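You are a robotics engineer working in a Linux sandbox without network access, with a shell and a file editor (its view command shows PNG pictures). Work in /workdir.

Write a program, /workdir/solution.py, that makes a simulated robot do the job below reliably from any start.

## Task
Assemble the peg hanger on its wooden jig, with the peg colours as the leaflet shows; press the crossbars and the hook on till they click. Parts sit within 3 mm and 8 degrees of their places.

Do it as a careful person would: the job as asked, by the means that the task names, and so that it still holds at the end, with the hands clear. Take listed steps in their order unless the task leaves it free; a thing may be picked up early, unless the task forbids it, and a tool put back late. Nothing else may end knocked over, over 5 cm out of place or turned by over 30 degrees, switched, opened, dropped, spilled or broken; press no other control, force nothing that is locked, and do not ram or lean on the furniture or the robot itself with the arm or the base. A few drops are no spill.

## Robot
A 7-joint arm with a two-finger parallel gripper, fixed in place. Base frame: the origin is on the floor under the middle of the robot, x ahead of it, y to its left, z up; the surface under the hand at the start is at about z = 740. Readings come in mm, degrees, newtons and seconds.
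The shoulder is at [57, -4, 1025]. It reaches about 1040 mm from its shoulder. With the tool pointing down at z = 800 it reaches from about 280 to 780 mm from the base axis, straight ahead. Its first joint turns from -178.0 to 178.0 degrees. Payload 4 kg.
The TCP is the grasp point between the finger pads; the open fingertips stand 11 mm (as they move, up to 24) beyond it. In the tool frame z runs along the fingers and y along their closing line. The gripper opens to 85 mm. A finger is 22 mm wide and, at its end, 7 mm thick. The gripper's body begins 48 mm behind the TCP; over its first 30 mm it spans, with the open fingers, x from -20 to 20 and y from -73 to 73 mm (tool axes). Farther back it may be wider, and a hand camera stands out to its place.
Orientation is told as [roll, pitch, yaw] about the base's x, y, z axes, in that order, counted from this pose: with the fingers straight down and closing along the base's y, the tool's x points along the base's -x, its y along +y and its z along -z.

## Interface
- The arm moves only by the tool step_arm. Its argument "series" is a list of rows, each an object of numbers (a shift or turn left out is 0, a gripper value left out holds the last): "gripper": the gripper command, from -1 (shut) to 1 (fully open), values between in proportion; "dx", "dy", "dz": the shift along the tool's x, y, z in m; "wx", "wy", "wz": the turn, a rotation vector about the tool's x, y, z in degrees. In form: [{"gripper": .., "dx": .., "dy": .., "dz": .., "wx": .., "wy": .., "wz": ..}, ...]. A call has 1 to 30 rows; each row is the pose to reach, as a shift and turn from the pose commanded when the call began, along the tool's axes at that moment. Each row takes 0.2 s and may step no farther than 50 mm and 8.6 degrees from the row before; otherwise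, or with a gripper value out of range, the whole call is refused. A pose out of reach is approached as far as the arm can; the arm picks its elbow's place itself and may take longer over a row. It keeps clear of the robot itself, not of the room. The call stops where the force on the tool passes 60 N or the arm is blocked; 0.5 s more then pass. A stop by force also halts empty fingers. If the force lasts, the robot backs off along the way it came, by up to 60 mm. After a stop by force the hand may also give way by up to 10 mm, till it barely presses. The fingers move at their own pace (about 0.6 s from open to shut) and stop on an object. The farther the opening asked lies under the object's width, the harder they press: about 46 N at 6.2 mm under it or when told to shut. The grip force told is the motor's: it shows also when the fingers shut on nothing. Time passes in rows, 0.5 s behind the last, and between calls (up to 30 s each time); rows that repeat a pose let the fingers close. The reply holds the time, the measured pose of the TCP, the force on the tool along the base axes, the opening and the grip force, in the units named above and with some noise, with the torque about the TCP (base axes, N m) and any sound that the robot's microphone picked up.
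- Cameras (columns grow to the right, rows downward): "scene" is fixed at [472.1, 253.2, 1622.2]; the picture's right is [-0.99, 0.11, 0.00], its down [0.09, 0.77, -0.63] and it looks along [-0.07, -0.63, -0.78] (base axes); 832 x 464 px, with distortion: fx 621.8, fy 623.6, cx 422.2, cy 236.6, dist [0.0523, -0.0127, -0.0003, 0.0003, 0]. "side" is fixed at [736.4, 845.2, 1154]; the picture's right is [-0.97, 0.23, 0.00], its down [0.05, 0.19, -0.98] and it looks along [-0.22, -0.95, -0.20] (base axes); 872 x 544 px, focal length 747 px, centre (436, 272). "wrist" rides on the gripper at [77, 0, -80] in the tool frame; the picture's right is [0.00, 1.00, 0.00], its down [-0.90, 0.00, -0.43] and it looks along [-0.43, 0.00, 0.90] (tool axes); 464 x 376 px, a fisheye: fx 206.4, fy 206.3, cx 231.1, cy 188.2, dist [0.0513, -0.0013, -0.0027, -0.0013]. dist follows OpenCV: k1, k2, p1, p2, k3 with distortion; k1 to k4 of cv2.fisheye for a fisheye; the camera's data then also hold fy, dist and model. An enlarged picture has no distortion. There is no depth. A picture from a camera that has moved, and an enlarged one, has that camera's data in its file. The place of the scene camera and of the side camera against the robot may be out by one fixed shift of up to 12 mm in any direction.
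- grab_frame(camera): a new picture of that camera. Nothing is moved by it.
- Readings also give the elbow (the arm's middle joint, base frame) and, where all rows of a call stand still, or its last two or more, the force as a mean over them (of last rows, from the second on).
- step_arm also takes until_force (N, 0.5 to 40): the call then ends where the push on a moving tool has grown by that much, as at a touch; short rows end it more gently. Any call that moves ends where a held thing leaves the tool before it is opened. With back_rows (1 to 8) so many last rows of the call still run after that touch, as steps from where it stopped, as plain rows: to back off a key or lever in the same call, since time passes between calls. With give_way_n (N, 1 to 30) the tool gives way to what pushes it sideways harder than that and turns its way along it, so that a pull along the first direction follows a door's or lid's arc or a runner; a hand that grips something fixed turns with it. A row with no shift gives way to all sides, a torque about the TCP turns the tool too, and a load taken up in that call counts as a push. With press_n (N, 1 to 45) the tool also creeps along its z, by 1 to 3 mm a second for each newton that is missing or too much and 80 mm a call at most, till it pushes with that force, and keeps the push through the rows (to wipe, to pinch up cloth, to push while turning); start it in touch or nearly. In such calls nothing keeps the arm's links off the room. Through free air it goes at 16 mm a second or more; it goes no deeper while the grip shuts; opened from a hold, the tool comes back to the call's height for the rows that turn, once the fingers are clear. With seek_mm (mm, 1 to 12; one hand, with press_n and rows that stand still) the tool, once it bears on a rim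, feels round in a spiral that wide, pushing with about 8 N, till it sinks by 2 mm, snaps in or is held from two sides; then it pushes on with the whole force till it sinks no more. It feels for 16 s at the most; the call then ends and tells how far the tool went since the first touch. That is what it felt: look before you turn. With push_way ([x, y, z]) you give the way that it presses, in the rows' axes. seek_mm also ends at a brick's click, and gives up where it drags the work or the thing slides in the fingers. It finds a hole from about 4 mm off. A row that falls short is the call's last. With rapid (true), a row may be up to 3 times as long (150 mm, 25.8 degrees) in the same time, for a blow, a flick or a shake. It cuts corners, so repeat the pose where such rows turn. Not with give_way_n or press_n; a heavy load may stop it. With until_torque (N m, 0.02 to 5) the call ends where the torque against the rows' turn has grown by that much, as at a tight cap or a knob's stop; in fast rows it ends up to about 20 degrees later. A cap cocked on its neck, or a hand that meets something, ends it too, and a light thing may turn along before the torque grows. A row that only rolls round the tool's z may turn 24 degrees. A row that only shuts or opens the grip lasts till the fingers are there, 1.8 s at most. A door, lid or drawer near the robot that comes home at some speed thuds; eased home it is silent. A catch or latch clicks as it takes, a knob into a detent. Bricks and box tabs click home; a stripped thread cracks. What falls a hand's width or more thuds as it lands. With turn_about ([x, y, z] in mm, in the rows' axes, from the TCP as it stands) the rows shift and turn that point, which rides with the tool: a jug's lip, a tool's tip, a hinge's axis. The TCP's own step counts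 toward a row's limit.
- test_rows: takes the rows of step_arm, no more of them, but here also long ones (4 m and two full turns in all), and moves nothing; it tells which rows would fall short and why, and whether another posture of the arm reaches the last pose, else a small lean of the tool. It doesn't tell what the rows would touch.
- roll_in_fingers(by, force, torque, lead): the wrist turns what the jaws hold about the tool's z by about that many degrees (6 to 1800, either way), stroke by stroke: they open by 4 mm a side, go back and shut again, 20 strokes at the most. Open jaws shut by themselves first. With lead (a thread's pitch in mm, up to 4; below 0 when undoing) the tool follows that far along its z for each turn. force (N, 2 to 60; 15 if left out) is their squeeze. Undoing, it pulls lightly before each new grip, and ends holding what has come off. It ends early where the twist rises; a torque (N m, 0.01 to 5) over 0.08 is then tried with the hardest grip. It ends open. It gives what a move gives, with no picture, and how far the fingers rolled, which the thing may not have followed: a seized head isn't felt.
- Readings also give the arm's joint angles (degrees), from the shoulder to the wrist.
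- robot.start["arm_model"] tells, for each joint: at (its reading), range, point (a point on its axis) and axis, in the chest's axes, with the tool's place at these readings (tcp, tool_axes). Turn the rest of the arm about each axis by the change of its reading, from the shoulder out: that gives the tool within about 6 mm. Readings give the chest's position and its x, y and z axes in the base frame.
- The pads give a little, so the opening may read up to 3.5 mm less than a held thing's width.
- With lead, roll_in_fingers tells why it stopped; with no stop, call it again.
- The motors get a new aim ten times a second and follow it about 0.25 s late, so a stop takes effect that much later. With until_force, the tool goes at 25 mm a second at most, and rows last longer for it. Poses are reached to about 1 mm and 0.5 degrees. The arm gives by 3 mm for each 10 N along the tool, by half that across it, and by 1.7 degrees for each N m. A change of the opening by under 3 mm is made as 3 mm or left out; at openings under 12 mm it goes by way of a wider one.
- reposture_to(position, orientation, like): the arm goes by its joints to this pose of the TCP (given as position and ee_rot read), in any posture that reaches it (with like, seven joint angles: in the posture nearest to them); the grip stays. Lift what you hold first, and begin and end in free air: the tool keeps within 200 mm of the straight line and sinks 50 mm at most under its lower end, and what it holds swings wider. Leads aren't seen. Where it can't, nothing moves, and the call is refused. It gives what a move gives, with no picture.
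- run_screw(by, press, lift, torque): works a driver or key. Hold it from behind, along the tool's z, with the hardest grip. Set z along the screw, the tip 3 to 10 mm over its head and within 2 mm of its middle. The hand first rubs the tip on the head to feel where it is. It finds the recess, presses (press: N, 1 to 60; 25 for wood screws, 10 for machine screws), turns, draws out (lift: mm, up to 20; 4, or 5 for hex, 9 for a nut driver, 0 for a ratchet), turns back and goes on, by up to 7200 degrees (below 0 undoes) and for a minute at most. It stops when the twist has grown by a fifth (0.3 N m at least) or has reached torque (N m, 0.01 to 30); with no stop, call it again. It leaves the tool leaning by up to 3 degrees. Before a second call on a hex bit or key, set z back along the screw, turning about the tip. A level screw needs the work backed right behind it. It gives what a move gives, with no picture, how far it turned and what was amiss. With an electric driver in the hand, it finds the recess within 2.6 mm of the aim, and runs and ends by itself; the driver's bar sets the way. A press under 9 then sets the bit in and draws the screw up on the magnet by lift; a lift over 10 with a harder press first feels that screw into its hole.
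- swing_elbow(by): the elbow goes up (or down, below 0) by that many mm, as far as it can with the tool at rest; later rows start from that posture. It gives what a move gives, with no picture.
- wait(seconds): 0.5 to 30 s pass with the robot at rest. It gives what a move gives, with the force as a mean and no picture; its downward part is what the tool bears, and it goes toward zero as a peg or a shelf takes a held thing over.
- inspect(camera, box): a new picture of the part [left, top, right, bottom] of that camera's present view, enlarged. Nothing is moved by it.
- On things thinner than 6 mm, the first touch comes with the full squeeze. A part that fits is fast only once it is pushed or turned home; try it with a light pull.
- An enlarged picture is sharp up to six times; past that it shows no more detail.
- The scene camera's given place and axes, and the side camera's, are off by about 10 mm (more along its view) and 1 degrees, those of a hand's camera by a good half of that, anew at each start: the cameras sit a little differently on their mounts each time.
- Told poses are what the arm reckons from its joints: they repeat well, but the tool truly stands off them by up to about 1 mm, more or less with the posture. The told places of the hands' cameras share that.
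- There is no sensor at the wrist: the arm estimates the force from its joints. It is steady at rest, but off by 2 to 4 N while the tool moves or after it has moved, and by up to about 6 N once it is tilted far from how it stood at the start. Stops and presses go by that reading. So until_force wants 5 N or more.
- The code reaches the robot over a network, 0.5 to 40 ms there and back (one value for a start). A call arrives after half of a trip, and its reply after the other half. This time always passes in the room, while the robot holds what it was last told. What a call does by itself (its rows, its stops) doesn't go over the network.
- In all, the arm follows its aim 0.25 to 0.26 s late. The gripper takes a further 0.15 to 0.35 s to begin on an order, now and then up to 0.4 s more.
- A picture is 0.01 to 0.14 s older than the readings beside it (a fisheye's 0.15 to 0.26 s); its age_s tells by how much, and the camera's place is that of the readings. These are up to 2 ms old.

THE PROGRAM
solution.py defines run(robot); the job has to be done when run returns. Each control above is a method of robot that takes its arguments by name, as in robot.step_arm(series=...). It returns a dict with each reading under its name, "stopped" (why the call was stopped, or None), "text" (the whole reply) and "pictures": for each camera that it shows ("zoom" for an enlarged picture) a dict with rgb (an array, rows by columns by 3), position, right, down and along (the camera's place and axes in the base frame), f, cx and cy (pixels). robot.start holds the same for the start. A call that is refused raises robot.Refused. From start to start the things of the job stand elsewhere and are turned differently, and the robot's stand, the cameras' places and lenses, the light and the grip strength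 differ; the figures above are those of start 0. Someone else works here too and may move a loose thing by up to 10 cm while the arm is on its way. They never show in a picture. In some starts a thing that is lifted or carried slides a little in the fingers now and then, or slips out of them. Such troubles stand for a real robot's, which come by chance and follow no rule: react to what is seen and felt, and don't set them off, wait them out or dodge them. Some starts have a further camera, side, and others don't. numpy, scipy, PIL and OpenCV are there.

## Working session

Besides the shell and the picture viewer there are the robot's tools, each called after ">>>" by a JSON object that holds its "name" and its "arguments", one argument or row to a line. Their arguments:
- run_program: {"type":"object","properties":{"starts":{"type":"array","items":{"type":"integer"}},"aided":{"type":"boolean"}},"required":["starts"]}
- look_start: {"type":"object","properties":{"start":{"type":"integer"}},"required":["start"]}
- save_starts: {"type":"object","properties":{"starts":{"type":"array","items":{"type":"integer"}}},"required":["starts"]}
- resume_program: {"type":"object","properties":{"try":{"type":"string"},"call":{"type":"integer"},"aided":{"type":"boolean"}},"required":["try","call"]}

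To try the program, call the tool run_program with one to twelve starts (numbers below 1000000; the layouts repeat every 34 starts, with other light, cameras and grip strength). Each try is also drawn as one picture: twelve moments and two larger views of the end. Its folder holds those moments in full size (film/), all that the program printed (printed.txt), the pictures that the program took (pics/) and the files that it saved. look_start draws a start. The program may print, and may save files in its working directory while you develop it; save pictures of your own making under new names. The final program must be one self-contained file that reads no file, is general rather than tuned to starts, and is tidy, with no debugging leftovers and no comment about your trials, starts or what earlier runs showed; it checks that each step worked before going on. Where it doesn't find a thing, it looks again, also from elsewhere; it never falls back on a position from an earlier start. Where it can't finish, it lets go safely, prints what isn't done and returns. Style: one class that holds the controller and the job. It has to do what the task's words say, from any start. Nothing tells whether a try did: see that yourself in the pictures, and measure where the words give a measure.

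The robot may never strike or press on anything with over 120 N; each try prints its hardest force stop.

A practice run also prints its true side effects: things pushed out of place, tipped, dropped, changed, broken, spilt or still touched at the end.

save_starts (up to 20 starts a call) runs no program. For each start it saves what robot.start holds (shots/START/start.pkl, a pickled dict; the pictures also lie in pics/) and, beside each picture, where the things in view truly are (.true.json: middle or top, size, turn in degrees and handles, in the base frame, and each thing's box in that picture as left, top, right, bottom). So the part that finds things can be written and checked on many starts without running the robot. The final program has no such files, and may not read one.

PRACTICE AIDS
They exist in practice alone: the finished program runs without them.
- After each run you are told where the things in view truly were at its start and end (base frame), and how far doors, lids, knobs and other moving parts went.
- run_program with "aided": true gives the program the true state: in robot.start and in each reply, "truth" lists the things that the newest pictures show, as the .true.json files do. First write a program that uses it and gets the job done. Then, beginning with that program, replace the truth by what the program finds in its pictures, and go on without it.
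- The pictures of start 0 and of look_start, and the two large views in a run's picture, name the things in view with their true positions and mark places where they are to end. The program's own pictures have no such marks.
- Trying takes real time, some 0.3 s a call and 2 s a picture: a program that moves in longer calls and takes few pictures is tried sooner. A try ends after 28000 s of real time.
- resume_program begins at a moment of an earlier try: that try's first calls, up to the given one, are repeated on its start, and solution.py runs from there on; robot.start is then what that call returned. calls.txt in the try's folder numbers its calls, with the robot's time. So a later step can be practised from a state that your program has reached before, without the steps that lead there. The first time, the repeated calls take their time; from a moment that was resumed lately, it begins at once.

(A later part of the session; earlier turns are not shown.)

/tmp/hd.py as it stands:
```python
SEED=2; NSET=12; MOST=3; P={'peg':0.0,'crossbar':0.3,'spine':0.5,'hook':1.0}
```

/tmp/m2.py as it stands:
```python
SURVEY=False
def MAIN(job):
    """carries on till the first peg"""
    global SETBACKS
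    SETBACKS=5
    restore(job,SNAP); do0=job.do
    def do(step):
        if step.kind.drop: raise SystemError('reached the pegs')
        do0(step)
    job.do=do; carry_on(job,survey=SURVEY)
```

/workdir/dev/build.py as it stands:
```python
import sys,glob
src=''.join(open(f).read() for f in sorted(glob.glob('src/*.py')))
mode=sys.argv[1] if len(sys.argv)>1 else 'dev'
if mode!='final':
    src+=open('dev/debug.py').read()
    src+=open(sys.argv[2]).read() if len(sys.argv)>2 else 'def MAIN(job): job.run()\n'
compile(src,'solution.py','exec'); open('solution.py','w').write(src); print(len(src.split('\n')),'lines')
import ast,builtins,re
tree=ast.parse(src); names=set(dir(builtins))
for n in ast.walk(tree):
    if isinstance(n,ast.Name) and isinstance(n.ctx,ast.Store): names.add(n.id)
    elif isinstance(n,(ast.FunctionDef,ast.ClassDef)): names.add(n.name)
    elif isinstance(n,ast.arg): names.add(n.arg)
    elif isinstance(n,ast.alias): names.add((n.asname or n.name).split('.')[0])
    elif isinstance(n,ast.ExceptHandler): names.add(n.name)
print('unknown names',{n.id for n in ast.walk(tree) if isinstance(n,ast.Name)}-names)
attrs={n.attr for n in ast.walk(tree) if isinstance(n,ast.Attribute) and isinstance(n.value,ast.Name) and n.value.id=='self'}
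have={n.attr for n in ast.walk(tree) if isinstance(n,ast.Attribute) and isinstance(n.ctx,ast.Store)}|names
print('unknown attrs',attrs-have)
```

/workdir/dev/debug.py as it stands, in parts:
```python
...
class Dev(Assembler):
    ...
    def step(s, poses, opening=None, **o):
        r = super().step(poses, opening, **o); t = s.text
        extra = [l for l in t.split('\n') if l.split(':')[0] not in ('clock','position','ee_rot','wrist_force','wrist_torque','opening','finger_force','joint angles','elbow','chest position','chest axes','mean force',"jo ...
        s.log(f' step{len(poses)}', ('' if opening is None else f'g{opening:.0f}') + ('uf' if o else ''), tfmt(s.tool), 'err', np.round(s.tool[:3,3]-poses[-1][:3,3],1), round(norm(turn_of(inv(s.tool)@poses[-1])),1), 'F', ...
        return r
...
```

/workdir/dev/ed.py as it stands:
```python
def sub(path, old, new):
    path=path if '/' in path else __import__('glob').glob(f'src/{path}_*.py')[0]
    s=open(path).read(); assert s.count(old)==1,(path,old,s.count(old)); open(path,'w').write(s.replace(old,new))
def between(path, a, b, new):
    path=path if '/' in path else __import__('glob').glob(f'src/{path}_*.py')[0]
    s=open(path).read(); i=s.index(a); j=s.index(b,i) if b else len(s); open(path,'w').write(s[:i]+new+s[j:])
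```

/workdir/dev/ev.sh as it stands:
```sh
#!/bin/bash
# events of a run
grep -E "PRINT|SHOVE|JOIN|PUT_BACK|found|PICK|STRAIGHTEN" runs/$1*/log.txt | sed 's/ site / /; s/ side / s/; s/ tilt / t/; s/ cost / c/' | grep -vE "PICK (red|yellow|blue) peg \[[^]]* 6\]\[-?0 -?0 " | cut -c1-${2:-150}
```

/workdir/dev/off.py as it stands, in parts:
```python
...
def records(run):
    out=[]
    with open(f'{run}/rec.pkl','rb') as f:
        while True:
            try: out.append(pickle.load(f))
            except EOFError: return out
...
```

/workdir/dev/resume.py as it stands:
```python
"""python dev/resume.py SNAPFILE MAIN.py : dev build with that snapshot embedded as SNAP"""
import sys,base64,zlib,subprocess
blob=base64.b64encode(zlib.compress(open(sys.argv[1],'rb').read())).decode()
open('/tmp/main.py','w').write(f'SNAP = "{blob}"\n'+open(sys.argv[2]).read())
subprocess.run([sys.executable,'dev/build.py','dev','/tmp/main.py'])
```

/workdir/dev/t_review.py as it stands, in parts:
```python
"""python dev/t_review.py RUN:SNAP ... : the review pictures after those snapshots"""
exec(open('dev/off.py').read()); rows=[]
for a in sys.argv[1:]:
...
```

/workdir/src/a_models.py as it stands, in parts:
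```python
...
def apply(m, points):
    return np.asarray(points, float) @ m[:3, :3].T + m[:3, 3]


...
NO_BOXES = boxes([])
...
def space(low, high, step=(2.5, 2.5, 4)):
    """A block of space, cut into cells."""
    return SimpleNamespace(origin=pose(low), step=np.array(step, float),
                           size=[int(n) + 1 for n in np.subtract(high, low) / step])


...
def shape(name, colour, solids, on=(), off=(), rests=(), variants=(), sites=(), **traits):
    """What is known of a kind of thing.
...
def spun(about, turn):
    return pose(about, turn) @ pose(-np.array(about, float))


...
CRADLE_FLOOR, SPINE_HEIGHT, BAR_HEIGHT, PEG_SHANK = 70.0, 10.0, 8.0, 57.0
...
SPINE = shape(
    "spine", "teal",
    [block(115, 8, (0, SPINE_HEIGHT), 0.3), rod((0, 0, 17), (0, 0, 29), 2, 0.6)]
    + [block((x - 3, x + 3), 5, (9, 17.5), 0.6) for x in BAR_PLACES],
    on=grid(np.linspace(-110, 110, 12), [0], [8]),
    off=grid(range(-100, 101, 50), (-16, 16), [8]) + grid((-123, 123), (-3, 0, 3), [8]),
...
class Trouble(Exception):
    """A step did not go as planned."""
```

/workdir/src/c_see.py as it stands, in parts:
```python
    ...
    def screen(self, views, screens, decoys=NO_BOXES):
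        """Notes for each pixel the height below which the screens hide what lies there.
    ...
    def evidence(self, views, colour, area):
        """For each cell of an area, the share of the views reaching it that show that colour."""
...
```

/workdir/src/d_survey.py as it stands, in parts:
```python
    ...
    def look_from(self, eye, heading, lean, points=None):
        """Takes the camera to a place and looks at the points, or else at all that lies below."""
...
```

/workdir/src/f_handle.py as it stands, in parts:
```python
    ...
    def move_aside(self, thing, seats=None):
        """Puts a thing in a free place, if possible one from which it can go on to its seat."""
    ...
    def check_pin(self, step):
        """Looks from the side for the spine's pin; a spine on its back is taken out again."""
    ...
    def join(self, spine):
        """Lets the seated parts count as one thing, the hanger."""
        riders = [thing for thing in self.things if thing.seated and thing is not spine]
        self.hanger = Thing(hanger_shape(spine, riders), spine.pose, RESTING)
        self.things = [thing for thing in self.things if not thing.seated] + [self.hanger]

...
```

View /workdir/v/a.png

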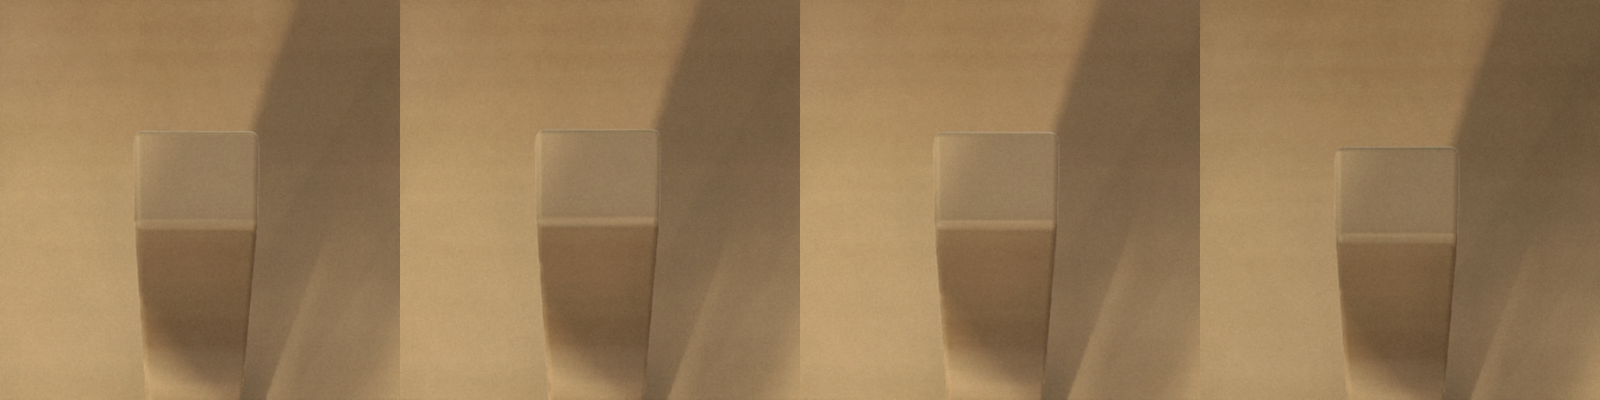

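```bash
cd /workdir && cat > /tmp/e.py <<'EOF'
exec(open('dev/ed.py').read())
between('f','    def check_pin(self, step):','    def join(self','''    def check_pin(self, step):
        """Looks from the side for the spine's pin; a spine on its back is taken out again."""
        foot, tip = apply(step.seat, [Z * SPINE_HEIGHT, Z * 26])
        view = self.look_from(tip + (0, -115, 140), 90, -10, [foot, tip])
        self.screen([view], NO_BOXES)
        shows = self.evidence([view], SPINE.colour, space(foot - 4 * X, tip + 4 * X, (1, 1, 16)))
        if shows[1].max() < shows[0].max() - 0.5:
            spine, step.thing = step.thing, None
            spine.seated, spine.pose = False, step.seat @ spun(Z * SPINE_HEIGHT / 2, X * 180)
            self.move_aside(spine)
            raise Trouble("the spine was on its back")

''')
EOF
python /tmp/e.py; python dev/resume.py runs/039_start370/snap115.pkl /tmp/m2.py
```

```text
1872 lines
unknown names set()
unknown attrs set()
```

>>> {"name": "resume_program", "arguments": {
  "try": "039_start370",
  "call": 115
}}

```text
start 370: the program ran to its end; ended at 598 s after 189 calls; force stops 0; side effects: none; picture: runs/045_start370/film.png
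truly, at the start (base frame, mm): hanger spine middle [598.0, -219.0, 754.0], turned -33.0 degrees; red peg middle [202.0, -626.0, 779.0], turned -135.0 degrees; red peg middle [202.0, -569.0, 779.0], turned -135.0 degrees; red peg middle [174.0, -711.0, 779.0], turned -135.0 degrees; red peg middle [174.0, -654.0, 779.0], turned -135.0 degrees; yellow peg middle [117.0, -654.0, 779.0], turned -135.0 degrees; yellow peg middle [258.0, -626.0, 779.0], turned -135.0 degrees; yellow peg middle [173.0, -597.0, 779.0], turned -135.0 degrees; yellow peg middle [202.0, -682.0, 779.0], turned -135.0 degrees; blue peg middle [230.0, -654.0, 779.0], turned -135.0 degrees; blue peg middle [145.0, -626.0, 779.0], turned -135.0 degrees; blue peg middle [230.0, -597.0, 779.0], turned -135.0 degrees; blue peg middle [145.0, -682.0, 779.0], turned -135.0 degrees; white crossbar middle [545.0, -361.0, 744.0], turned -117.0 degrees; white crossbar middle [430.0, -285.0, 744.0], turned 148.0 degrees; white crossbar middle [591.0, -307.0, 744.0], turned -135.0 degrees
truly, at the end (base frame, mm): hanger spine middle [396.0, -503.0, 824.0], turned -135.0 degrees; red peg middle [202.0, -626.0, 779.0], turned -135.0 degrees; red peg middle [202.0, -569.0, 779.0], turned -135.0 degrees; red peg middle [174.0, -711.0, 779.0], turned -135.0 degrees; red peg middle [174.0, -654.0, 779.0], turned -135.0 degrees; yellow peg middle [117.0, -654.0, 779.0], turned -135.0 degrees; yellow peg middle [258.0, -626.0, 779.0], turned -135.0 degrees; yellow peg middle [173.0, -597.0, 779.0], turned -135.0 degrees; yellow peg middle [202.0, -682.0, 779.0], turned -135.0 degrees; blue peg middle [230.0, -654.0, 779.0], turned -135.0 degrees; blue peg middle [145.0, -626.0, 779.0], turned -135.0 degrees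; blue peg middle [230.0, -597.0, 779.0], turned -135.0 degrees; blue peg middle [145.0, -682.0, 779.0], turned -135.0 degrees; white crossbar middle [396.0, -503.0, 824.0], turned -135.0 degrees; white crossbar middle [449.0, -449.0, 824.0], turned -135.0 degrees; white crossbar middle [343.0, -556.0, 824.0], turned -135.0 degrees
the spine was on its back
the arm was stopped on its way (stopped in row 4: the held thing left the tool; the commanded pose is now the measured one)
the spine is not where it should be
do:1869 < work:1723 < assemble:1737 < run:1750 < carry_on:1800 SystemError('reached the pegs')
calls 188 cpu 43 clock 598.1
```

```bash
cd /workdir && bash dev/ev.sh 045 | grep -v "found [ch]"
```

```text
#0 PICK spine [-0.9 24.1 44.4][-1.7 18.3 8.4] [-45 0 5] w 16 s1 t0 0 0 c6 -> [0 0 70][0 0 0]
#18 PICK spine [0 0 80][180 0 0] [0 0 5] w 16 s1 t20 0 0 c50 -> [-128 143.4 27.1][128 0 0]
PRINT the spine was on its back
#54   found spine [-130 147 8][90 1.2 1.2]
#54 PICK spine [-130 147 8][90 1.2 1.2] [25 0 5] w 10.0 s-1 t-10 0 0 c50 -> [-208 140.9 12.7][38 0 0]
PRINT the arm was stopped on its way (stopped in row 4: the held thing left the tool; the commanded pose is now the measured one)
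#80   found spine [-128.4 146.9 8][90 1.6 1.6]
#80 PICK spine [-128.4 146.9 8][90 1.6 1.6] [25 0 5] w 10.0 s-1 t-10 0 0 c50 -> [-208 140.9 12.7][38 0 0]
#91 PICK spine [-208.6 132 0][0 0 -0.2] [75 0 5] w 16 s1 t0 0 0 c9 -> [0 0 70][0 0 0]
PRINT the spine is not where it should be
#112   found spine [-209.9 143.3 0][-0 -0 -0.4]
#112 PICK spine [-209.9 143.3 0][-0 -0 -0.4] [75 0 5] w 16 s1 t0 0 0 c9 -> [0 0 70][0 0 0]
#130 PICK crossbar [177.2 128.6 -0][-0 0 12.7] [0 0 4] w 19 s1 t0 0 0 c3 -> [75 0 80][0 0 90]
#150 PICK crossbar [204.7 -7.4 0][0 -0 107.7] [0 0 4] w 19 s1 t0 0 0 c0 -> [0 0 80][0 0 90]
#169 PICK crossbar [274.5 -1.7 0][-0 0 89.9] [0 0 4] w 19 s1 t0 0 0 c0 -> [-75 0 80][0 0 90]
PRINT do:1869 < work:1723 < assemble:1737 < run:1750 < carry_on:1800 SystemError('reached the pegs')
PRINT calls 188 cpu 43 clock 598.1
```

```bash
cd /workdir && echo "SEED=5; NSET=14; MOST=3; P={'peg':0.0,'crossbar':0.35,'spine':0.6,'hook':1.0}" > /tmp/hd.py; cat /tmp/hd.py dev/m_drops.py > /tmp/main.py; python dev/build.py dev /tmp/main.py
```

```text
1886 lines
unknown names set()
unknown attrs set()
```

>>> {"name": "run_program", "arguments": {
  "starts": [400,401,402,403,404,405,406,407]
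}}

```text
start 400: the program ran to its end; ended at 891 s after 497 calls; force stops 0; side effects: none; picture: runs/046_start400/film.png
truly, at the start (base frame, mm): hanger spine middle [676.0, -101.0, 754.0], turned 131.0 degrees; red peg middle [237.0, -449.0, 779.0], turned -135.0 degrees; red peg middle [237.0, -392.0, 779.0], turned -135.0 degrees; red peg middle [209.0, -534.0, 779.0], turned -135.0 degrees; red peg middle [209.0, -477.0, 779.0], turned -135.0 degrees; yellow peg middle [152.0, -477.0, 779.0], turned -135.0 degrees; yellow peg middle [293.0, -449.0, 779.0], turned -135.0 degrees; yellow peg middle [209.0, -421.0, 779.0], turned -135.0 degrees; yellow peg middle [237.0, -506.0, 779.0], turned -135.0 degrees; blue peg middle [265.0, -477.0, 779.0], turned -135.0 degrees; blue peg middle [180.0, -449.0, 779.0], turned -135.0 degrees; blue peg middle [265.0, -421.0, 779.0], turned -135.0 degrees; blue peg middle [180.0, -506.0, 779.0], turned -135.0 degrees; white crossbar middle [533.0, -195.0, 744.0], turned -130.0 degrees; white crossbar middle [374.0, -190.0, 744.0], turned 137.0 degrees; white crossbar middle [598.0, -94.0, 744.0], turned -139.0 degrees
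truly, at the end (base frame, mm): hanger spine middle [432.0, -326.0, 824.0], turned 45.0 degrees; red peg middle [461.0, -249.0, 805.0], turned -135.0 degrees; red peg middle [437.0, -224.0, 805.0], turned -135.0 degrees; red peg middle [533.0, -321.0, 805.0], turned -136.0 degrees; red peg middle [508.0, -296.0, 805.0], turned -135.0 degrees; yellow peg middle [480.0, -374.0, 805.0], turned -135.0 degrees; yellow peg middle [408.0, -302.0, 805.0], turned -135.0 degrees; yellow peg middle [383.0, -278.0, 805.0], turned -135.0 degrees; yellow peg middle [455.0, -349.0, 805.0], turned -135.0 degrees; blue peg middle [356.0, -355.0, 805.0], turned -136.0 degrees; blue peg middle [402.0, -402.0, 805.0], turned -136.0 degrees; blue peg middle [331.0, -330.0, 805.0], turned -136.0 degrees; blue peg middle [426.0, -427.0, 805.0], turned -135.0 degrees; white crossbar middle [379.0, -379.0, 824.0], turned -136.0 degrees; white crossbar middle [432.0, -326.0, 824.0], turned -135.0 degrees; white crossbar middle [485.0, -273.0, 824.0], turned -135.0 degrees
TESTDROP crossbar [178 23 115]
the arm was stopped on its way (test)
TESTDROP hook [223 11 114]
the arm was stopped on its way (test)
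The hanger is assembled.
calls 497 cpu 76 clock 890.7

start 401: the program ran to its end; ended at 2293 s after 1177 calls; force stops 0; side effects: none; picture: runs/046_start401/film.png
truly, at the start (base frame, mm): hanger spine middle [854.0, -281.0, 754.0], turned -39.0 degrees; red peg middle [343.0, -555.0, 779.0], turned -135.0 degrees; red peg middle [343.0, -499.0, 779.0], turned -135.0 degrees; red peg middle [315.0, -640.0, 779.0], turned -135.0 degrees; red peg middle [315.0, -583.0, 779.0], turned -135.0 degrees; yellow peg middle [258.0, -583.0, 779.0], turned -135.0 degrees; yellow peg middle [400.0, -555.0, 779.0], turned -135.0 degrees; yellow peg middle [315.0, -527.0, 779.0], turned -135.0 degrees; yellow peg middle [343.0, -612.0, 779.0], turned -135.0 degrees; blue peg middle [371.0, -583.0, 779.0], turned -135.0 degrees; blue peg middle [286.0, -555.0, 779.0], turned -135.0 degrees; blue peg middle [371.0, -527.0, 779.0], turned -135.0 degrees; blue peg middle [286.0, -612.0, 779.0], turned -135.0 degrees; white crossbar middle [614.0, -268.0, 744.0], turned 52.0 degrees; white crossbar middle [660.0, -250.0, 744.0], turned -135.0 degrees; white crossbar middle [750.0, -257.0, 744.0], turned -140.0 degrees
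truly, at the end (base frame, mm): hanger spine middle [538.0, -431.0, 824.0], turned -135.0 degrees; red peg middle [614.0, -401.0, 805.0], turned 45.0 degrees; red peg middle [568.0, -355.0, 805.0], turned -135.0 degrees; red peg middle [543.0, -330.0, 805.0], turned -136.0 degrees; red peg middle [639.0, -427.0, 805.0], turned -135.0 degrees; yellow peg middle [562.0, -454.0, 805.0], turned -135.0 degrees; yellow peg middle [490.0, -383.0, 805.0], turned -136.0 degrees; yellow peg middle [586.0, -479.0, 805.0], turned -135.0 degrees; yellow peg middle [514.0, -408.0, 805.0], turned -135.0 degrees; blue peg middle [508.0, -507.0, 805.0], turned -135.0 degrees; blue peg middle [533.0, -532.0, 805.0], turned -135.0 degrees; blue peg middle [462.0, -460.0, 805.0], turned -135.0 degrees; blue peg middle [437.0, -436.0, 805.0], turned 48.0 degrees; white crossbar middle [591.0, -378.0, 824.0], turned 45.0 degrees; white crossbar middle [538.0, -431.0, 824.0], turned -135.0 degrees; white crossbar middle [485.0, -484.0, 824.0], turned -135.0 degrees
the fingers have missed the hook
the fingers have missed the hook
TESTDROP spine [225 38 171]
the arm was stopped on its way (test)
TESTDROP crossbar [180 31 114]
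the arm was stopped on its way (test)
the arm was stopped on its way (stopped in row 3: the held thing left the tool; the commanded pose is now the measured one)
the arm was stopped on its way (stopped in row 3: the held thing left the tool; the commanded pose is now the measured one)
the crossbar does not click with this face up
the arm was stopped on its way (stopped in row 21: the held thing left the tool; the commanded pose is now the measured one)
the arm was stopped on its way (stopped in row 12: the arm was blocked (upper arm on something outside); the commanded pose is now the measured one)
the crossbar does not click with this face up
the fingers have missed the blue peg
the arm was stopped on its way (stopped in row 8: the held thing left the tool; the commanded pose is now the measured one)
the arm was stopped on its way (stopped in row 9: the held thing left the tool; the commanded pose is now the measured one)
The hanger is assembled.
calls 1177 cpu 319 clock 2293.0

start 402: the program ran to its end; ended at 1561 s after 817 calls; force stops 0; side effects: none; picture: runs/046_start402/film.png
truly, at the start (base frame, mm): hanger spine middle [776.0, -345.0, 754.0], turned -40.0 degrees; red peg middle [272.0, -626.0, 779.0], turned -135.0 degrees; red peg middle [272.0, -569.0, 779.0], turned -135.0 degrees; red peg middle [244.0, -711.0, 779.0], turned -135.0 degrees; red peg middle [244.0, -654.0, 779.0], turned -135.0 degrees; yellow peg middle [187.0, -654.0, 779.0], turned -135.0 degrees; yellow peg middle [329.0, -626.0, 779.0], turned -135.0 degrees; yellow peg middle [244.0, -598.0, 779.0], turned -135.0 degrees; yellow peg middle [272.0, -682.0, 779.0], turned -135.0 degrees; blue peg middle [301.0, -654.0, 779.0], turned -135.0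 degrees; blue peg middle [216.0, -626.0, 779.0], turned -135.0 degrees; blue peg middle [301.0, -598.0, 779.0], turned -135.0 degrees; blue peg middle [216.0, -682.0, 779.0], turned -135.0 degrees; white crossbar middle [589.0, -382.0, 744.0], turned -149.0 degrees; white crossbar middle [385.0, -422.0, 744.0], turned 128.0 degrees; white crossbar middle [618.0, -276.0, 744.0], turned -133.0 degrees
truly, at the end (base frame, mm): hanger spine middle [467.0, -503.0, 824.0], turned -135.0 degrees; red peg middle [543.0, -473.0, 805.0], turned -135.0 degrees; red peg middle [496.0, -426.0, 805.0], turned -135.0 degrees; red peg middle [471.0, -401.0, 805.0], turned -135.0 degrees; red peg middle [568.0, -497.0, 805.0], turned -135.0 degrees; yellow peg middle [515.0, -550.0, 805.0], turned -135.0 degrees; yellow peg middle [443.0, -479.0, 805.0], turned -135.0 degrees; yellow peg middle [490.0, -526.0, 805.0], turned -135.0 degrees; yellow peg middle [418.0, -454.0, 805.0], turned -135.0 degrees; blue peg middle [365.0, -507.0, 805.0], turned -135.0 degrees; blue peg middle [390.0, -532.0, 805.0], turned -135.0 degrees; blue peg middle [437.0, -579.0, 805.0], turned 45.0 degrees; blue peg middle [462.0, -603.0, 805.0], turned -135.0 degrees; white crossbar middle [414.0, -556.0, 824.0], turned -135.0 degrees; white crossbar middle [520.0, -449.0, 824.0], turned 45.0 degrees; white crossbar middle [467.0, -503.0, 824.0], turned -135.0 degrees
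TESTDROP crossbar [229 45 114]
the arm was stopped on its way (test)
the crossbar does not click with this face up
the crossbar does not click with this face up
the blue peg is not in the fingers
TESTDROP hook [42 12 115]
the arm was stopped on its way (test)
The hanger is assembled.
calls 817 cpu 196 clock 1560.8

start 403: the program ran to its end; ended at 1445 s after 720 calls; force stops 0; side effects: none; picture: runs/046_start403/film.png
truly, at the start (base frame, mm): hanger spine middle [750.0, -187.0, 754.0], turned -52.0 degrees; red peg middle [343.0, -555.0, 779.0], turned -135.0 degrees; red peg middle [343.0, -498.0, 779.0], turned -135.0 degrees; red peg middle [315.0, -640.0, 779.0], turned -135.0 degrees; red peg middle [315.0, -583.0, 779.0], turned -135.0 degrees; yellow peg middle [258.0, -583.0, 779.0], turned -135.0 degrees; yellow peg middle [400.0, -555.0, 779.0], turned -135.0 degrees; yellow peg middle [315.0, -527.0, 779.0], turned -135.0 degrees; yellow peg middle [343.0, -612.0, 779.0], turned -135.0 degrees; blue peg middle [371.0, -583.0, 779.0], turned -135.0 degrees; blue peg middle [287.0, -555.0, 779.0], turned -135.0 degrees; blue peg middle [371.0, -527.0, 779.0], turned -135.0 degrees; blue peg middle [287.0, -612.0, 779.0], turned -135.0 degrees; white crossbar middle [639.0, -274.0, 744.0], turned -135.0 degrees; white crossbar middle [692.0, -251.0, 744.0], turned -133.0 degrees; white crossbar middle [732.0, -237.0, 744.0], turned -135.0 degrees
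truly, at the end (base frame, mm): hanger spine middle [538.0, -431.0, 824.0], turned -135.0 degrees; red peg middle [614.0, -401.0, 805.0], turned 45.0 degrees; red peg middle [568.0, -355.0, 805.0], turned -135.0 degrees; red peg middle [543.0, -330.0, 805.0], turned -135.0 degrees; red peg middle [640.0, -426.0, 805.0], turned -135.0 degrees; yellow peg middle [562.0, -454.0, 805.0], turned -135.0 degrees; yellow peg middle [490.0, -383.0, 805.0], turned -135.0 degrees; yellow peg middle [586.0, -480.0, 805.0], turned -135.0 degrees; yellow peg middle [515.0, -408.0, 805.0], turned -135.0 degrees; blue peg middle [461.0, -461.0, 805.0], turned -134.0 degrees; blue peg middle [509.0, -507.0, 805.0], turned -135.0 degrees; blue peg middle [437.0, -437.0, 805.0], turned -135.0 degrees; blue peg middle [533.0, -533.0, 805.0], turned -135.0 degrees; white crossbar middle [591.0, -378.0, 824.0], turned -135.0 degrees; white crossbar middle [538.0, -431.0, 824.0], turned -135.0 degrees; white crossbar middle [485.0, -484.0, 824.0], turned -135.0 degrees
the arm was stopped on its way (stopped in row 7: the held thing left the tool; the commanded pose is now the measured one)
the arm was stopped on its way (stopped in row 9: the held thing left the tool; the commanded pose is now the measured one)
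the arm was stopped on its way (stopped in row 14: the held thing left the tool; the commanded pose is now the measured one)
there is no way to take the hook
there is no way to take the hook
there is no way to take the hook
there is no way to take the hook
there is no way to take the hook
there is no way to take the hook
there is no way to take the hook
there is no way to take the hook
Not done: hook
calls 720 cpu 1256 clock 1445.2

start 404: the program ran to its end; ended at 918 s after 525 calls; force stops 0; side effects: none; picture: runs/046_start404/film.png
truly, at the start (base frame, mm): hanger spine middle [598.0, -219.0, 754.0], turned -33.0 degrees; red peg middle [202.0, -626.0, 779.0], turned -135.0 degrees; red peg middle [202.0, -569.0, 779.0], turned -135.0 degrees; red peg middle [174.0, -711.0, 779.0], turned -135.0 degrees; red peg middle [174.0, -654.0, 779.0], turned -135.0 degrees; yellow peg middle [117.0, -654.0, 779.0], turned -135.0 degrees; yellow peg middle [258.0, -626.0, 779.0], turned -135.0 degrees; yellow peg middle [173.0, -597.0, 779.0], turned -135.0 degrees; yellow peg middle [202.0, -682.0, 779.0], turned -135.0 degrees; blue peg middle [230.0, -654.0, 779.0], turned -135.0 degrees; blue peg middle [145.0, -626.0, 779.0], turned -135.0 degrees; blue peg middle [230.0, -597.0, 779.0], turned -135.0 degrees; blue peg middle [145.0, -682.0, 779.0], turned -135.0 degrees; white crossbar middle [545.0, -361.0, 744.0], turned -117.0 degrees; white crossbar middle [430.0, -285.0, 744.0], turned 148.0 degrees; white crossbar middle [591.0, -307.0, 744.0], turned -135.0 degrees
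truly, at the end (base frame, mm): hanger spine middle [396.0, -502.0, 824.0], turned -135.0 degrees; red peg middle [473.0, -472.0, 805.0], turned -135.0 degrees; red peg middle [426.0, -426.0, 805.0], turned -134.0 degrees; red peg middle [401.0, -401.0, 805.0], turned -137.0 degrees; red peg middle [498.0, -497.0, 805.0], turned -135.0 degrees; yellow peg middle [373.0, -480.0, 805.0], turned -135.0 degrees; yellow peg middle [420.0, -525.0, 805.0], turned -135.0 degrees; yellow peg middle [445.0, -550.0, 805.0], turned -135.0 degrees; yellow peg middle [348.0, -455.0, 805.0], turned -138.0 degrees; blue peg middle [367.0, -579.0, 805.0], turned -135.0 degrees; blue peg middle [392.0, -603.0, 805.0], turned 46.0 degrees; blue peg middle [320.0, -533.0, 805.0], turned -135.0 degrees; blue peg middle [295.0, -508.0, 805.0], turned -136.0 degrees; white crossbar middle [343.0, -555.0, 824.0], turned -135.0 degrees; white crossbar middle [449.0, -449.0, 824.0], turned -135.0 degrees; white crossbar middle [396.0, -502.0, 824.0], turned -135.0 degrees
TESTDROP spine [297 50 110]
the arm was stopped on its way (test)
TESTDROP crossbar [205 -5 114]
the arm was stopped on its way (test)
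the hook cannot be made out in the fingers
The hanger is assembled.
calls 525 cpu 77 clock 918.0

start 405: the program ran to its end; ended at 779 s after 436 calls; force stops 0; side effects: none; picture: runs/046_start405/film.png
truly, at the start (base frame, mm): hanger spine middle [709.0, -301.0, 754.0], turned -34.0 degrees; red peg middle [237.0, -590.0, 779.0], turned -135.0 degrees; red peg middle [237.0, -534.0, 779.0], turned -135.0 degrees; red peg middle [209.0, -675.0, 779.0], turned -135.0 degrees; red peg middle [209.0, -619.0, 779.0], turned -135.0 degrees; yellow peg middle [152.0, -619.0, 779.0], turned -135.0 degrees; yellow peg middle [294.0, -590.0, 779.0], turned -135.0 degrees; yellow peg middle [209.0, -562.0, 779.0], turned -135.0 degrees; yellow peg middle [237.0, -647.0, 779.0], turned -135.0 degrees; blue peg middle [265.0, -619.0, 779.0], turned -135.0 degrees; blue peg middle [181.0, -590.0, 779.0], turned -135.0 degrees; blue peg middle [265.0, -562.0, 779.0], turned -135.0 degrees; blue peg middle [181.0, -647.0, 779.0], turned -135.0 degrees; white crossbar middle [525.0, -343.0, 744.0], turned -141.0 degrees; white crossbar middle [563.0, -284.0, 744.0], turned -137.0 degrees; white crossbar middle [328.0, -407.0, 744.0], turned -40.0 degrees
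truly, at the end (base frame, mm): hanger spine middle [432.0, -467.0, 824.0], turned -135.0 degrees; red peg middle [508.0, -437.0, 805.0], turned -136.0 degrees; red peg middle [462.0, -390.0, 805.0], turned -134.0 degrees; red peg middle [438.0, -366.0, 805.0], turned -136.0 degrees; red peg middle [533.0, -462.0, 805.0], turned -135.0 degrees; yellow peg middle [384.0, -418.0, 805.0], turned -133.0 degrees; yellow peg middle [409.0, -443.0, 805.0], turned -133.0 degrees; yellow peg middle [455.0, -491.0, 805.0], turned -136.0 degrees; yellow peg middle [480.0, -515.0, 805.0], turned -136.0 degrees; blue peg middle [356.0, -497.0, 805.0], turned -135.0 degrees; blue peg middle [402.0, -542.0, 805.0], turned -135.0 degrees; blue peg middle [331.0, -472.0, 805.0], turned -135.0 degrees; blue peg middle [427.0, -568.0, 805.0], turned -135.0 degrees; white crossbar middle [432.0, -467.0, 824.0], turned -136.0 degrees; white crossbar middle [379.0, -520.0, 824.0], turned -135.0 degrees; white crossbar middle [485.0, -414.0, 824.0], turned -135.0 degrees
TESTDROP spine [124 -23 118]
the arm was stopped on its way (test)
The hanger is assembled.
calls 436 cpu 64 clock 779.1

start 406: the program ran to its end; ended at 1233 s after 652 calls; force stops 0; side effects: none; picture: runs/046_start406/film.png
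truly, at the start (base frame, mm): hanger spine middle [683.0, -235.0, 754.0], turned -49.0 degrees; red peg middle [272.0, -626.0, 779.0], turned -135.0 degrees; red peg middle [272.0, -569.0, 779.0], turned -135.0 degrees; red peg middle [244.0, -711.0, 779.0], turned -135.0 degrees; red peg middle [244.0, -654.0, 779.0], turned -135.0 degrees; yellow peg middle [188.0, -654.0, 779.0], turned -135.0 degrees; yellow peg middle [329.0, -626.0, 779.0], turned -135.0 degrees; yellow peg middle [244.0, -597.0, 779.0], turned -135.0 degrees; yellow peg middle [273.0, -682.0, 779.0], turned -135.0 degrees; blue peg middle [301.0, -654.0, 779.0], turned -135.0 degrees; blue peg middle [216.0, -626.0, 779.0], turned -135.0 degrees; blue peg middle [301.0, -597.0, 779.0], turned -135.0 degrees; blue peg middle [216.0, -682.0, 779.0], turned -135.0 degrees; white crossbar middle [571.0, -384.0, 744.0], turned -126.0 degrees; white crossbar middle [615.0, -350.0, 744.0], turned -138.0 degrees; white crossbar middle [653.0, -272.0, 744.0], turned -139.0 degrees
truly, at the end (base frame, mm): hanger spine middle [467.0, -503.0, 824.0], turned -135.0 degrees; red peg middle [543.0, -472.0, 805.0], turned -135.0 degrees; red peg middle [496.0, -426.0, 805.0], turned -135.0 degrees; red peg middle [471.0, -402.0, 805.0], turned -135.0 degrees; red peg middle [568.0, -497.0, 805.0], turned -135.0 degrees; yellow peg middle [515.0, -550.0, 805.0], turned -135.0 degrees; yellow peg middle [443.0, -479.0, 805.0], turned -135.0 degrees; yellow peg middle [490.0, -526.0, 805.0], turned -135.0 degrees; yellow peg middle [418.0, -454.0, 805.0], turned -135.0 degrees; blue peg middle [365.0, -508.0, 805.0], turned -135.0 degrees; blue peg middle [437.0, -579.0, 805.0], turned 45.0 degrees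; blue peg middle [390.0, -532.0, 805.0], turned -135.0 degrees; blue peg middle [462.0, -603.0, 805.0], turned -135.0 degrees; white crossbar middle [520.0, -449.0, 824.0], turned -135.0 degrees; white crossbar middle [467.0, -503.0, 824.0], turned -135.0 degrees; white crossbar middle [414.0, -556.0, 824.0], turned -135.0 degrees
TESTDROP hook [-0 0 115]
the arm was stopped on its way (test)
the fingers have missed the hook
the hook cannot be made out in the fingers
The hanger is assembled.
calls 652 cpu 167 clock 1233.2

start 407: the program ran to its end; ended at 927 s after 492 calls; force stops 0; side effects: none; picture: runs/046_start407/film.png
truly, at the start (base frame, mm): hanger spine middle [732.0, -237.0, 754.0], turned -45.0 degrees; red peg middle [308.0, -590.0, 779.0], turned -135.0 degrees; red peg middle [308.0, -534.0, 779.0], turned -135.0 degrees; red peg middle [280.0, -675.0, 779.0], turned -135.0 degrees; red peg middle [280.0, -619.0, 779.0], turned -135.0 degrees; yellow peg middle [223.0, -619.0, 779.0], turned -135.0 degrees; yellow peg middle [364.0, -590.0, 779.0], turned -135.0 degrees; yellow peg middle [280.0, -562.0, 779.0], turned -135.0 degrees; yellow peg middle [308.0, -647.0, 779.0], turned -135.0 degrees; blue peg middle [336.0, -619.0, 779.0], turned -135.0 degrees; blue peg middle [251.0, -590.0, 779.0], turned -135.0 degrees; blue peg middle [336.0, -562.0, 779.0], turned -135.0 degrees; blue peg middle [251.0, -647.0, 779.0], turned -135.0 degrees; white crossbar middle [571.0, -312.0, 744.0], turned 37.0 degrees; white crossbar middle [761.0, -218.0, 744.0], turned 46.0 degrees; white crossbar middle [710.0, -297.0, 744.0], turned -137.0 degrees
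truly, at the end (base frame, mm): hanger spine middle [503.0, -467.0, 824.0], turned -135.0 degrees; red peg middle [579.0, -437.0, 805.0], turned -135.0 degrees; red peg middle [533.0, -390.0, 805.0], turned -135.0 degrees; red peg middle [508.0, -366.0, 805.0], turned -135.0 degrees; red peg middle [604.0, -462.0, 805.0], turned -135.0 degrees; yellow peg middle [551.0, -514.0, 805.0], turned -135.0 degrees; yellow peg middle [479.0, -443.0, 805.0], turned -135.0 degrees; yellow peg middle [526.0, -490.0, 805.0], turned -135.0 degrees; yellow peg middle [455.0, -419.0, 805.0], turned -135.0 degrees; blue peg middle [426.0, -497.0, 805.0], turned -134.0 degrees; blue peg middle [473.0, -543.0, 805.0], turned 46.0 degrees; blue peg middle [401.0, -472.0, 805.0], turned -135.0 degrees; blue peg middle [498.0, -568.0, 805.0], turned -135.0 degrees; white crossbar middle [556.0, -414.0, 824.0], turned 45.0 degrees; white crossbar middle [450.0, -520.0, 824.0], turned 45.0 degrees; white crossbar middle [503.0, -467.0, 824.0], turned -135.0 degrees
the fingers have missed the hook
TESTDROP crossbar [122 -4 115]
the arm was stopped on its way (test)
The hanger is assembled.
calls 492 cpu 117 clock 927.2
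```

```bash
cd /workdir && bash dev/ev.sh 046_start403 190 | grep -v "found c\|found s" | head -32
```

```text
#33   found hook [-250.7 -236.9 9.5][-95 -3.1 2.8]
#35 PICK spine [322.9 22.1 -0][0 -0 82.6] [0 0 5] w 16 s1 t4 0 0 c3 -> [0 0 70][0 0 0]
#51 PICK crossbar [182.6 39.4 0][-0 0 89.8] [0 0 4] w 19 s1 t0 0 0 c0 -> [75 0 80][0 0 90]
#70 PICK crossbar [236.8 17.7 -0][-0 -0 -88] [0 0 4] w 19 s-1 t0 0 0 c2 -> [0 0 80][-0 -0 -90]
#90 PICK crossbar [275.2 -0.3 -0][-0 0 90] [0 0 4] w 19 s1 t4 0 0 c2 -> [-75 0 80][0 0 90]
PRINT the arm was stopped on its way (stopped in row 7: the held thing left the tool; the commanded pose is now the measured one)
#121   found hook [-250.2 -236.9 9.5][-95 -3.1 2.9]
#121 PICK crossbar [269.1 0.2 0][-0 0 83.2] [0 0 4] w 19 s-1 t-4 0 0 c6 -> [-75 0 80][-0 -0 -90]
#170 PICK crossbar [-75.1 -1 78.6][-0.1 -0.3 -90] [0 0 4] w 19 s-1 t0 0 0 c13 -> [252 72 0][-0 -0 -150]
#182 PICK crossbar [252.2 70.7 0][-0 -0 -149.9] [0 0 4] w 19 s-1 t54 0 0 c62 -> [230.2 -31.2 80.9][-58.8 101.9 38.2]
PRINT the arm was stopped on its way (stopped in row 9: the held thing left the tool; the commanded pose is now the measured one)
#214   found hook [-250.4 -236.9 9.5][-95 -3.1 2.9]
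#214 PICK crossbar [232.2 73.4 0][-0 -0 -146.3] [0 0 4] w 19 s1 t0 0 0 c0 -> [-75 0 80][0 0 90]
#478 PICK hook [-250.4 -236.9 9.5][-95 -3.1 2.9] [0 0 17] w 16 s1 t-42 0 -10 c68 -> [251.9 72.1 -0][0 0 120]
PRINT the arm was stopped on its way (stopped in row 14: the held thing left the tool; the commanded pose is now the measured one)
#511   found hook [-213.6 17.6 15.5][-91.7 29.2 -26.8]
PRINT there is no way to take the hook
#536   found hook [-213.5 17.5 15.5][-91.7 29.1 -26.7]
PRINT there is no way to take the hook
#561   found hook [-213.6 17.5 15.5][-91.7 29.1 -26.6]
PRINT there is no way to take the hook
#586   found hook [-213.4 17.5 15.5][-91.7 29 -26.6]
PRINT there is no way to take the hook
#611   found hook [-213.8 17.6 15.5][-91.7 29.1 -26.7]
PRINT there is no way to take the hook
#636   found hook [-213.4 17.7 15.5][-91.7 29.1 -26.6]
PRINT there is no way to take the hook
#661   found hook [-213.5 17.6 15.5][-91.7 29.1 -26.7]
PRINT there is no way to take the hook
#686   found hook [-213.6 17.8 15.5][-91.7 29 -26.6]
PRINT there is no way to take the hook
#694 STRAIGHTEN [-90 37 -74 78 22 84 66]
```

```bash
cd /workdir && bash dev/ev.sh 046_start401 170 | grep -v "found [hs]" | sed -n '1,62p'
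```

```text
#33   found crossbar [215.3 42.3 -0][-0 0 90.4]
#33   found crossbar [273.9 -26.7 -0][-0 0 85.2]
#33   found crossbar [169.7 62 -0][-0 -0 97]
#35 PICK blue peg [-305.4 49.7 6][0.1 -0 0] [0 0 62] w 12 s-1 t0 0 0 c22 -> [0 0 0][0 0 0]
#42 SHOVE hook rake [11 -80 6] [-1 -0.1 -0.1] [-37.1 -78.8 81.1] psi 0 lean 12 [92 0 0] -> [89 -81 3]
#63   SHOVED to [35 -70 9] [-1 -0.1 0]
#68 PICK hook [70.6 -67.4 7.1][-48.7 -78.4 57.2] [15 0 56] w 11 s-1 t20 30 0 c138 -> [314.2 40.9 9.5][-92.6 24.8 -22.7]
PRINT the fingers have missed the hook
#101   found crossbar [215.5 42.1 0][-0 0 90.4]
#101   found crossbar [274.1 -26.9 0][0 -0 85.2]
#101   found crossbar [170.1 61.7 -0][0 -0 -83]
#101 PICK hook [70.5 -71.1 7.6][-50.7 -77.5 54.8] [15 0 56] w 11 s-1 t-4 30 -4 c141 -> [332.1 36.1 9.5][-95 -0 -0]
PRINT the fingers have missed the hook
#134   found crossbar [274 -26.8 0][0 -0 -94.8]
#134   found crossbar [215.3 42.2 0][0 -0 90.4]
#134   found crossbar [169.9 61.9 -0][-0 -0 97]
#134 PICK hook [71.6 -75.8 8.3][-55.2 -76.6 55.6] [15 0 56] w 11 s1 t4 30 4 c148 -> [314.2 40.9 9.5][-92.6 24.8 -22.7]
#147 PICK spine [330.4 -116.5 -0][0 -0 96.5] [0 0 5] w 16 s1 t32 0 0 c17 -> [0 0 70][0 0 0]
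PRINT TESTDROP spine [225 38 171]
PRINT the arm was stopped on its way (test)
#175   found crossbar [274.1 -27 -0][0 0 85.2]
#175   found crossbar [215.7 42 -0][0 -0 90.7]
#175   found crossbar [161.8 62.5 -0][0 -0 93.4]
#175   found blue peg [251.9 72 5][-61.3 70.5 64.7]
#175 PICK spine [195.1 19.4 -0][0 -0 92.5] [-75 0 5] w 16 s1 t20 0 0 c20 -> [0 0 70][0 0 0]
#193 PICK crossbar [215.7 42 -0][0 -0 90.7] [0 0 4] w 19 s1 t0 0 0 c0 -> [75 0 80][0 0 90]
PRINT TESTDROP crossbar [180 31 114]
PRINT the arm was stopped on its way (test)
#226   found crossbar [273.9 -26.9 -0][-0 0 85.2]
#226   found crossbar [200.9 36.9 0][0 0 -104.2]
#226   found crossbar [159.8 63.1 -0][-0 0 90.5]
#226   found blue peg [251.5 72.2 5][-61.3 70.6 64.6]
#226 PICK crossbar [159.8 63.1 -0][-0 0 90.5] [0 0 4] w 19 s1 t0 0 0 c1 -> [75 0 80][0 0 90]
#247 PICK crossbar [200.9 36.9 0][0 0 -104.2] [0 0 4] w 19 s-1 t0 0 0 c0 -> [0 0 80][-0 -0 -90]
PRINT the arm was stopped on its way (stopped in row 3: the held thing left the tool; the commanded pose is now the measured one)
#317   found crossbar [273.9 -26.9 -0][-0 0 85.3]
#317   found crossbar [0.1 -0.6 80][-6 -5.8 89.8]
#317   found blue peg [251.5 72.4 4][-87.8 6.8 -7]
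#317 PICK crossbar [0.1 -0.6 80][-6 -5.8 89.8] [0 0 4] w 19 s1 t0 0 0 c6 -> [0 0 80][0 0 90]
PRINT the arm was stopped on its way (stopped in row 3: the held thing left the tool; the commanded pose is now the measured one)
#387   found crossbar [273.9 -27.1 -0][0 0 -94.8]
#387   found crossbar [-0.1 -1 79.7][-2.9 -2.9 90]
#387   found blue peg [251.7 71.7 5][-61.3 70.5 64.6]
#387 PICK crossbar [-0.1 -1 79.7][-2.9 -2.9 90] [0 0 4] w 19 s1 t0 0 0 c3 -> [0 0 80][0 0 90]
#429 PICK crossbar [-1.5 -1.1 80][-0.1 0.6 89.9] [0 0 4] w 19 s1 t0 0 0 c40 -> [32 132 0][0 0 0]
#441 PICK crossbar [32.1 131 0][-0 0 0.2] [0 0 4] w 19 s-1 t54 0 0 c69 -> [190.2 -31.2 80.9][-58.8 101.9 38.2]
PRINT the crossbar does not click with this face up
#482   found crossbar [164.2 -17.8 -0][-0 0 58.6]
#482   found crossbar [273.9 -26.8 -0][0 0 85.2]
#482   found blue peg [251.5 72.1 5][-61.1 70.6 64.4]
#482 PICK crossbar [164.2 -17.8 -0][-0 0 58.6] [50 0 4] w 19 s1 t0 0 0 c25 -> [0 0 80][0 0 90]
#515 PICK crossbar [-0.2 -1 80.4][-0.1 0.1 89.9] [0 0 4] w 19 s1 t0 0 0 c40 -> [32 132 0][0 0 0]
#526 PICK crossbar [32 131.2 0][-0 0 0.3] [0 0 4] w 19 s-1 t54 0 0 c69 -> [190.2 -31.2 80.9][-58.8 101.9 38.2]
PRINT the arm was stopped on its way (stopped in row 21: the held thing left the tool; the commanded pose is now the measured one)
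#560   found crossbar [164 -30.4 -0][-0 0 51.7]
#560   found crossbar [273.8 -26.9 0][-0 0 85.2]
#560   found blue peg [251.7 72.2 5][-72.9 -63.1 -76.9]
#560 PICK crossbar [164 -30.4 -0][-0 0 51.7] [50 0 4] w 19 s1 t0 0 0 c25 -> [0 0 80][0 0 90]
#594 PICK crossbar [-0.8 -0.7 80.4][-0.2 0 89.8] [0 0 4] w 19 s1 t0 0 0 c40 -> [32 132 0][0 0 0]
#605 PICK crossbar [32 131.1 0][-0 -0 0.2] [0 0 4] w 19 s-1 t54 0 0 c69 -> [190.2 -31.2 80.9][-58.8 101.9 38.2]
PRINT the arm was stopped on its way (stopped in row 12: the arm was blocked (upper arm on something outside); the commanded pose is now the measured one)
#609 STRAIGHTEN [-106 50 -74 82 -4 75 83]
```

```bash
cd /workdir && sed -n '/^#247 PICK/,/PRINT/p' runs/046_start401/log.txt | cut -c1-150 | tail -n +8 | awk 'NR<16 || NR>34'; cat > /tmp/t3.py <<'EOF'
exec(open('dev/off.py').read())
ims=[]
for run,ns in (('046_start401',(226,247,482,560)),('046_start403',(70,121,214))):
    R=records('runs/'+run)
    for n in ns:
        k=min(k for k in range(n+1,n+9) if R[k][0]=='inspect'); im=cv2.imdecode(R[k][2]['pictures']['zoom']['rgb'],1)[:,:,::-1]
        h,w=im.shape[:2]; im=cv2.resize(im[:h//2+40,w//2-70:w//2+70],(220,440)); cv2.putText(im,f'{run[-3:]} {n}',(0,20),0,0.6,(0,255,255),2); ims.append(im)
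cv2.imwrite('v/a.png',np.hstack(ims))
EOF
python /tmp/t3.py
```

```text
#253 INSERT crossbar
#254  step10  [-0.4 -0.1 141.7] psi 90 lean 0 err [-0.4 0.2 0.3] 0.1 F [1 0 0] op 19.2  
#255  fit335 crossbar v1 sup 0.95 [-0.1 0.2 26.2][-179.9 0.3 0.1] d [0.2 0.3 -0.2] [-0 0.1 -0.2]
#256  fit336 spine v1 sup 0.95 [-0.3 -0.6 70][0 -0 0] d [-0.3 -0.6 0] [0 -0 0]
#257  step3  [-0.3 -0.7 129] psi 90 lean 0 err [-0.3 0 -0.2] 0.1 F [1 1 -1] op 19.2  
#258  step9 uf [-0.4 -0.6 121.2] psi 90 lean 0 err [-0.4 0.1 -0] 0.1 F [1 1 0] op 19.2  
#259  step12 uf [-0.2 -0.9 106.4] psi 90 lean 0 err [0.2 -0.2 2.7] 0.2 F [1 1 4] op 19.2  
#259   in at [0.3 0.2 0.2][0.1 -0.2 0.1]
#260  step3  [-0.2 -0.9 106.3] psi 90 lean 0 err [0.2 -0.2 5.6] 0.2 F [-2 4 8] op 18.8  
#261  step3  [-0.2 -0.9 106.3] psi 90 lean 0 err [0.2 -0.2 8.6] 0.2 F [-3 5 12] op 18.8  
#262  step3  [-0.2 -0.9 106.2] psi 90 lean 0 err [0.2 -0.2 11.5] 0.3 F [-4 6 16] op 18.8  
#263  step3  [-0.2 -0.9 106.2] psi 90 lean 0 err [0.2 -0.2 14.5] 0.4 F [-6 7 20] op 18.8  
#264  step3  [-0.2 -0.9 106.1] psi 90 lean 0 err [0.2 -0.2 17.4] 0.5 F [-6 8 24] op 18.8  
#265  step3  [-0.2 -0.9 106.1] psi 90 lean 1 err [0.2 -0.2 20.4] 0.6 F [-7 9 27] op 18.8  
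#266  step3  [-0.2 -0.8 106] psi 90 lean 1 err [0.1 -0.2 23.3] 0.6 F [-8 10 30] op 18.8  
#285  step5  [-1.5 -0.8 112.5] psi 90 lean 0 err [0.4 0.1 1.5] 0.4 F [1 1 2] op 6.8  
#286  step6  [-1.1 -0.9 147.4] psi 90 lean 0 err [-0.5 -0.4 -34.6] 0.5 F [0 1 -2] op 9.6 stopped in row 3: the held thing left the too ['stopped in ro
PRINT the arm was stopped on its way (stopped in row 3: the held thing left the tool; the commanded pose is now the measured one)
```

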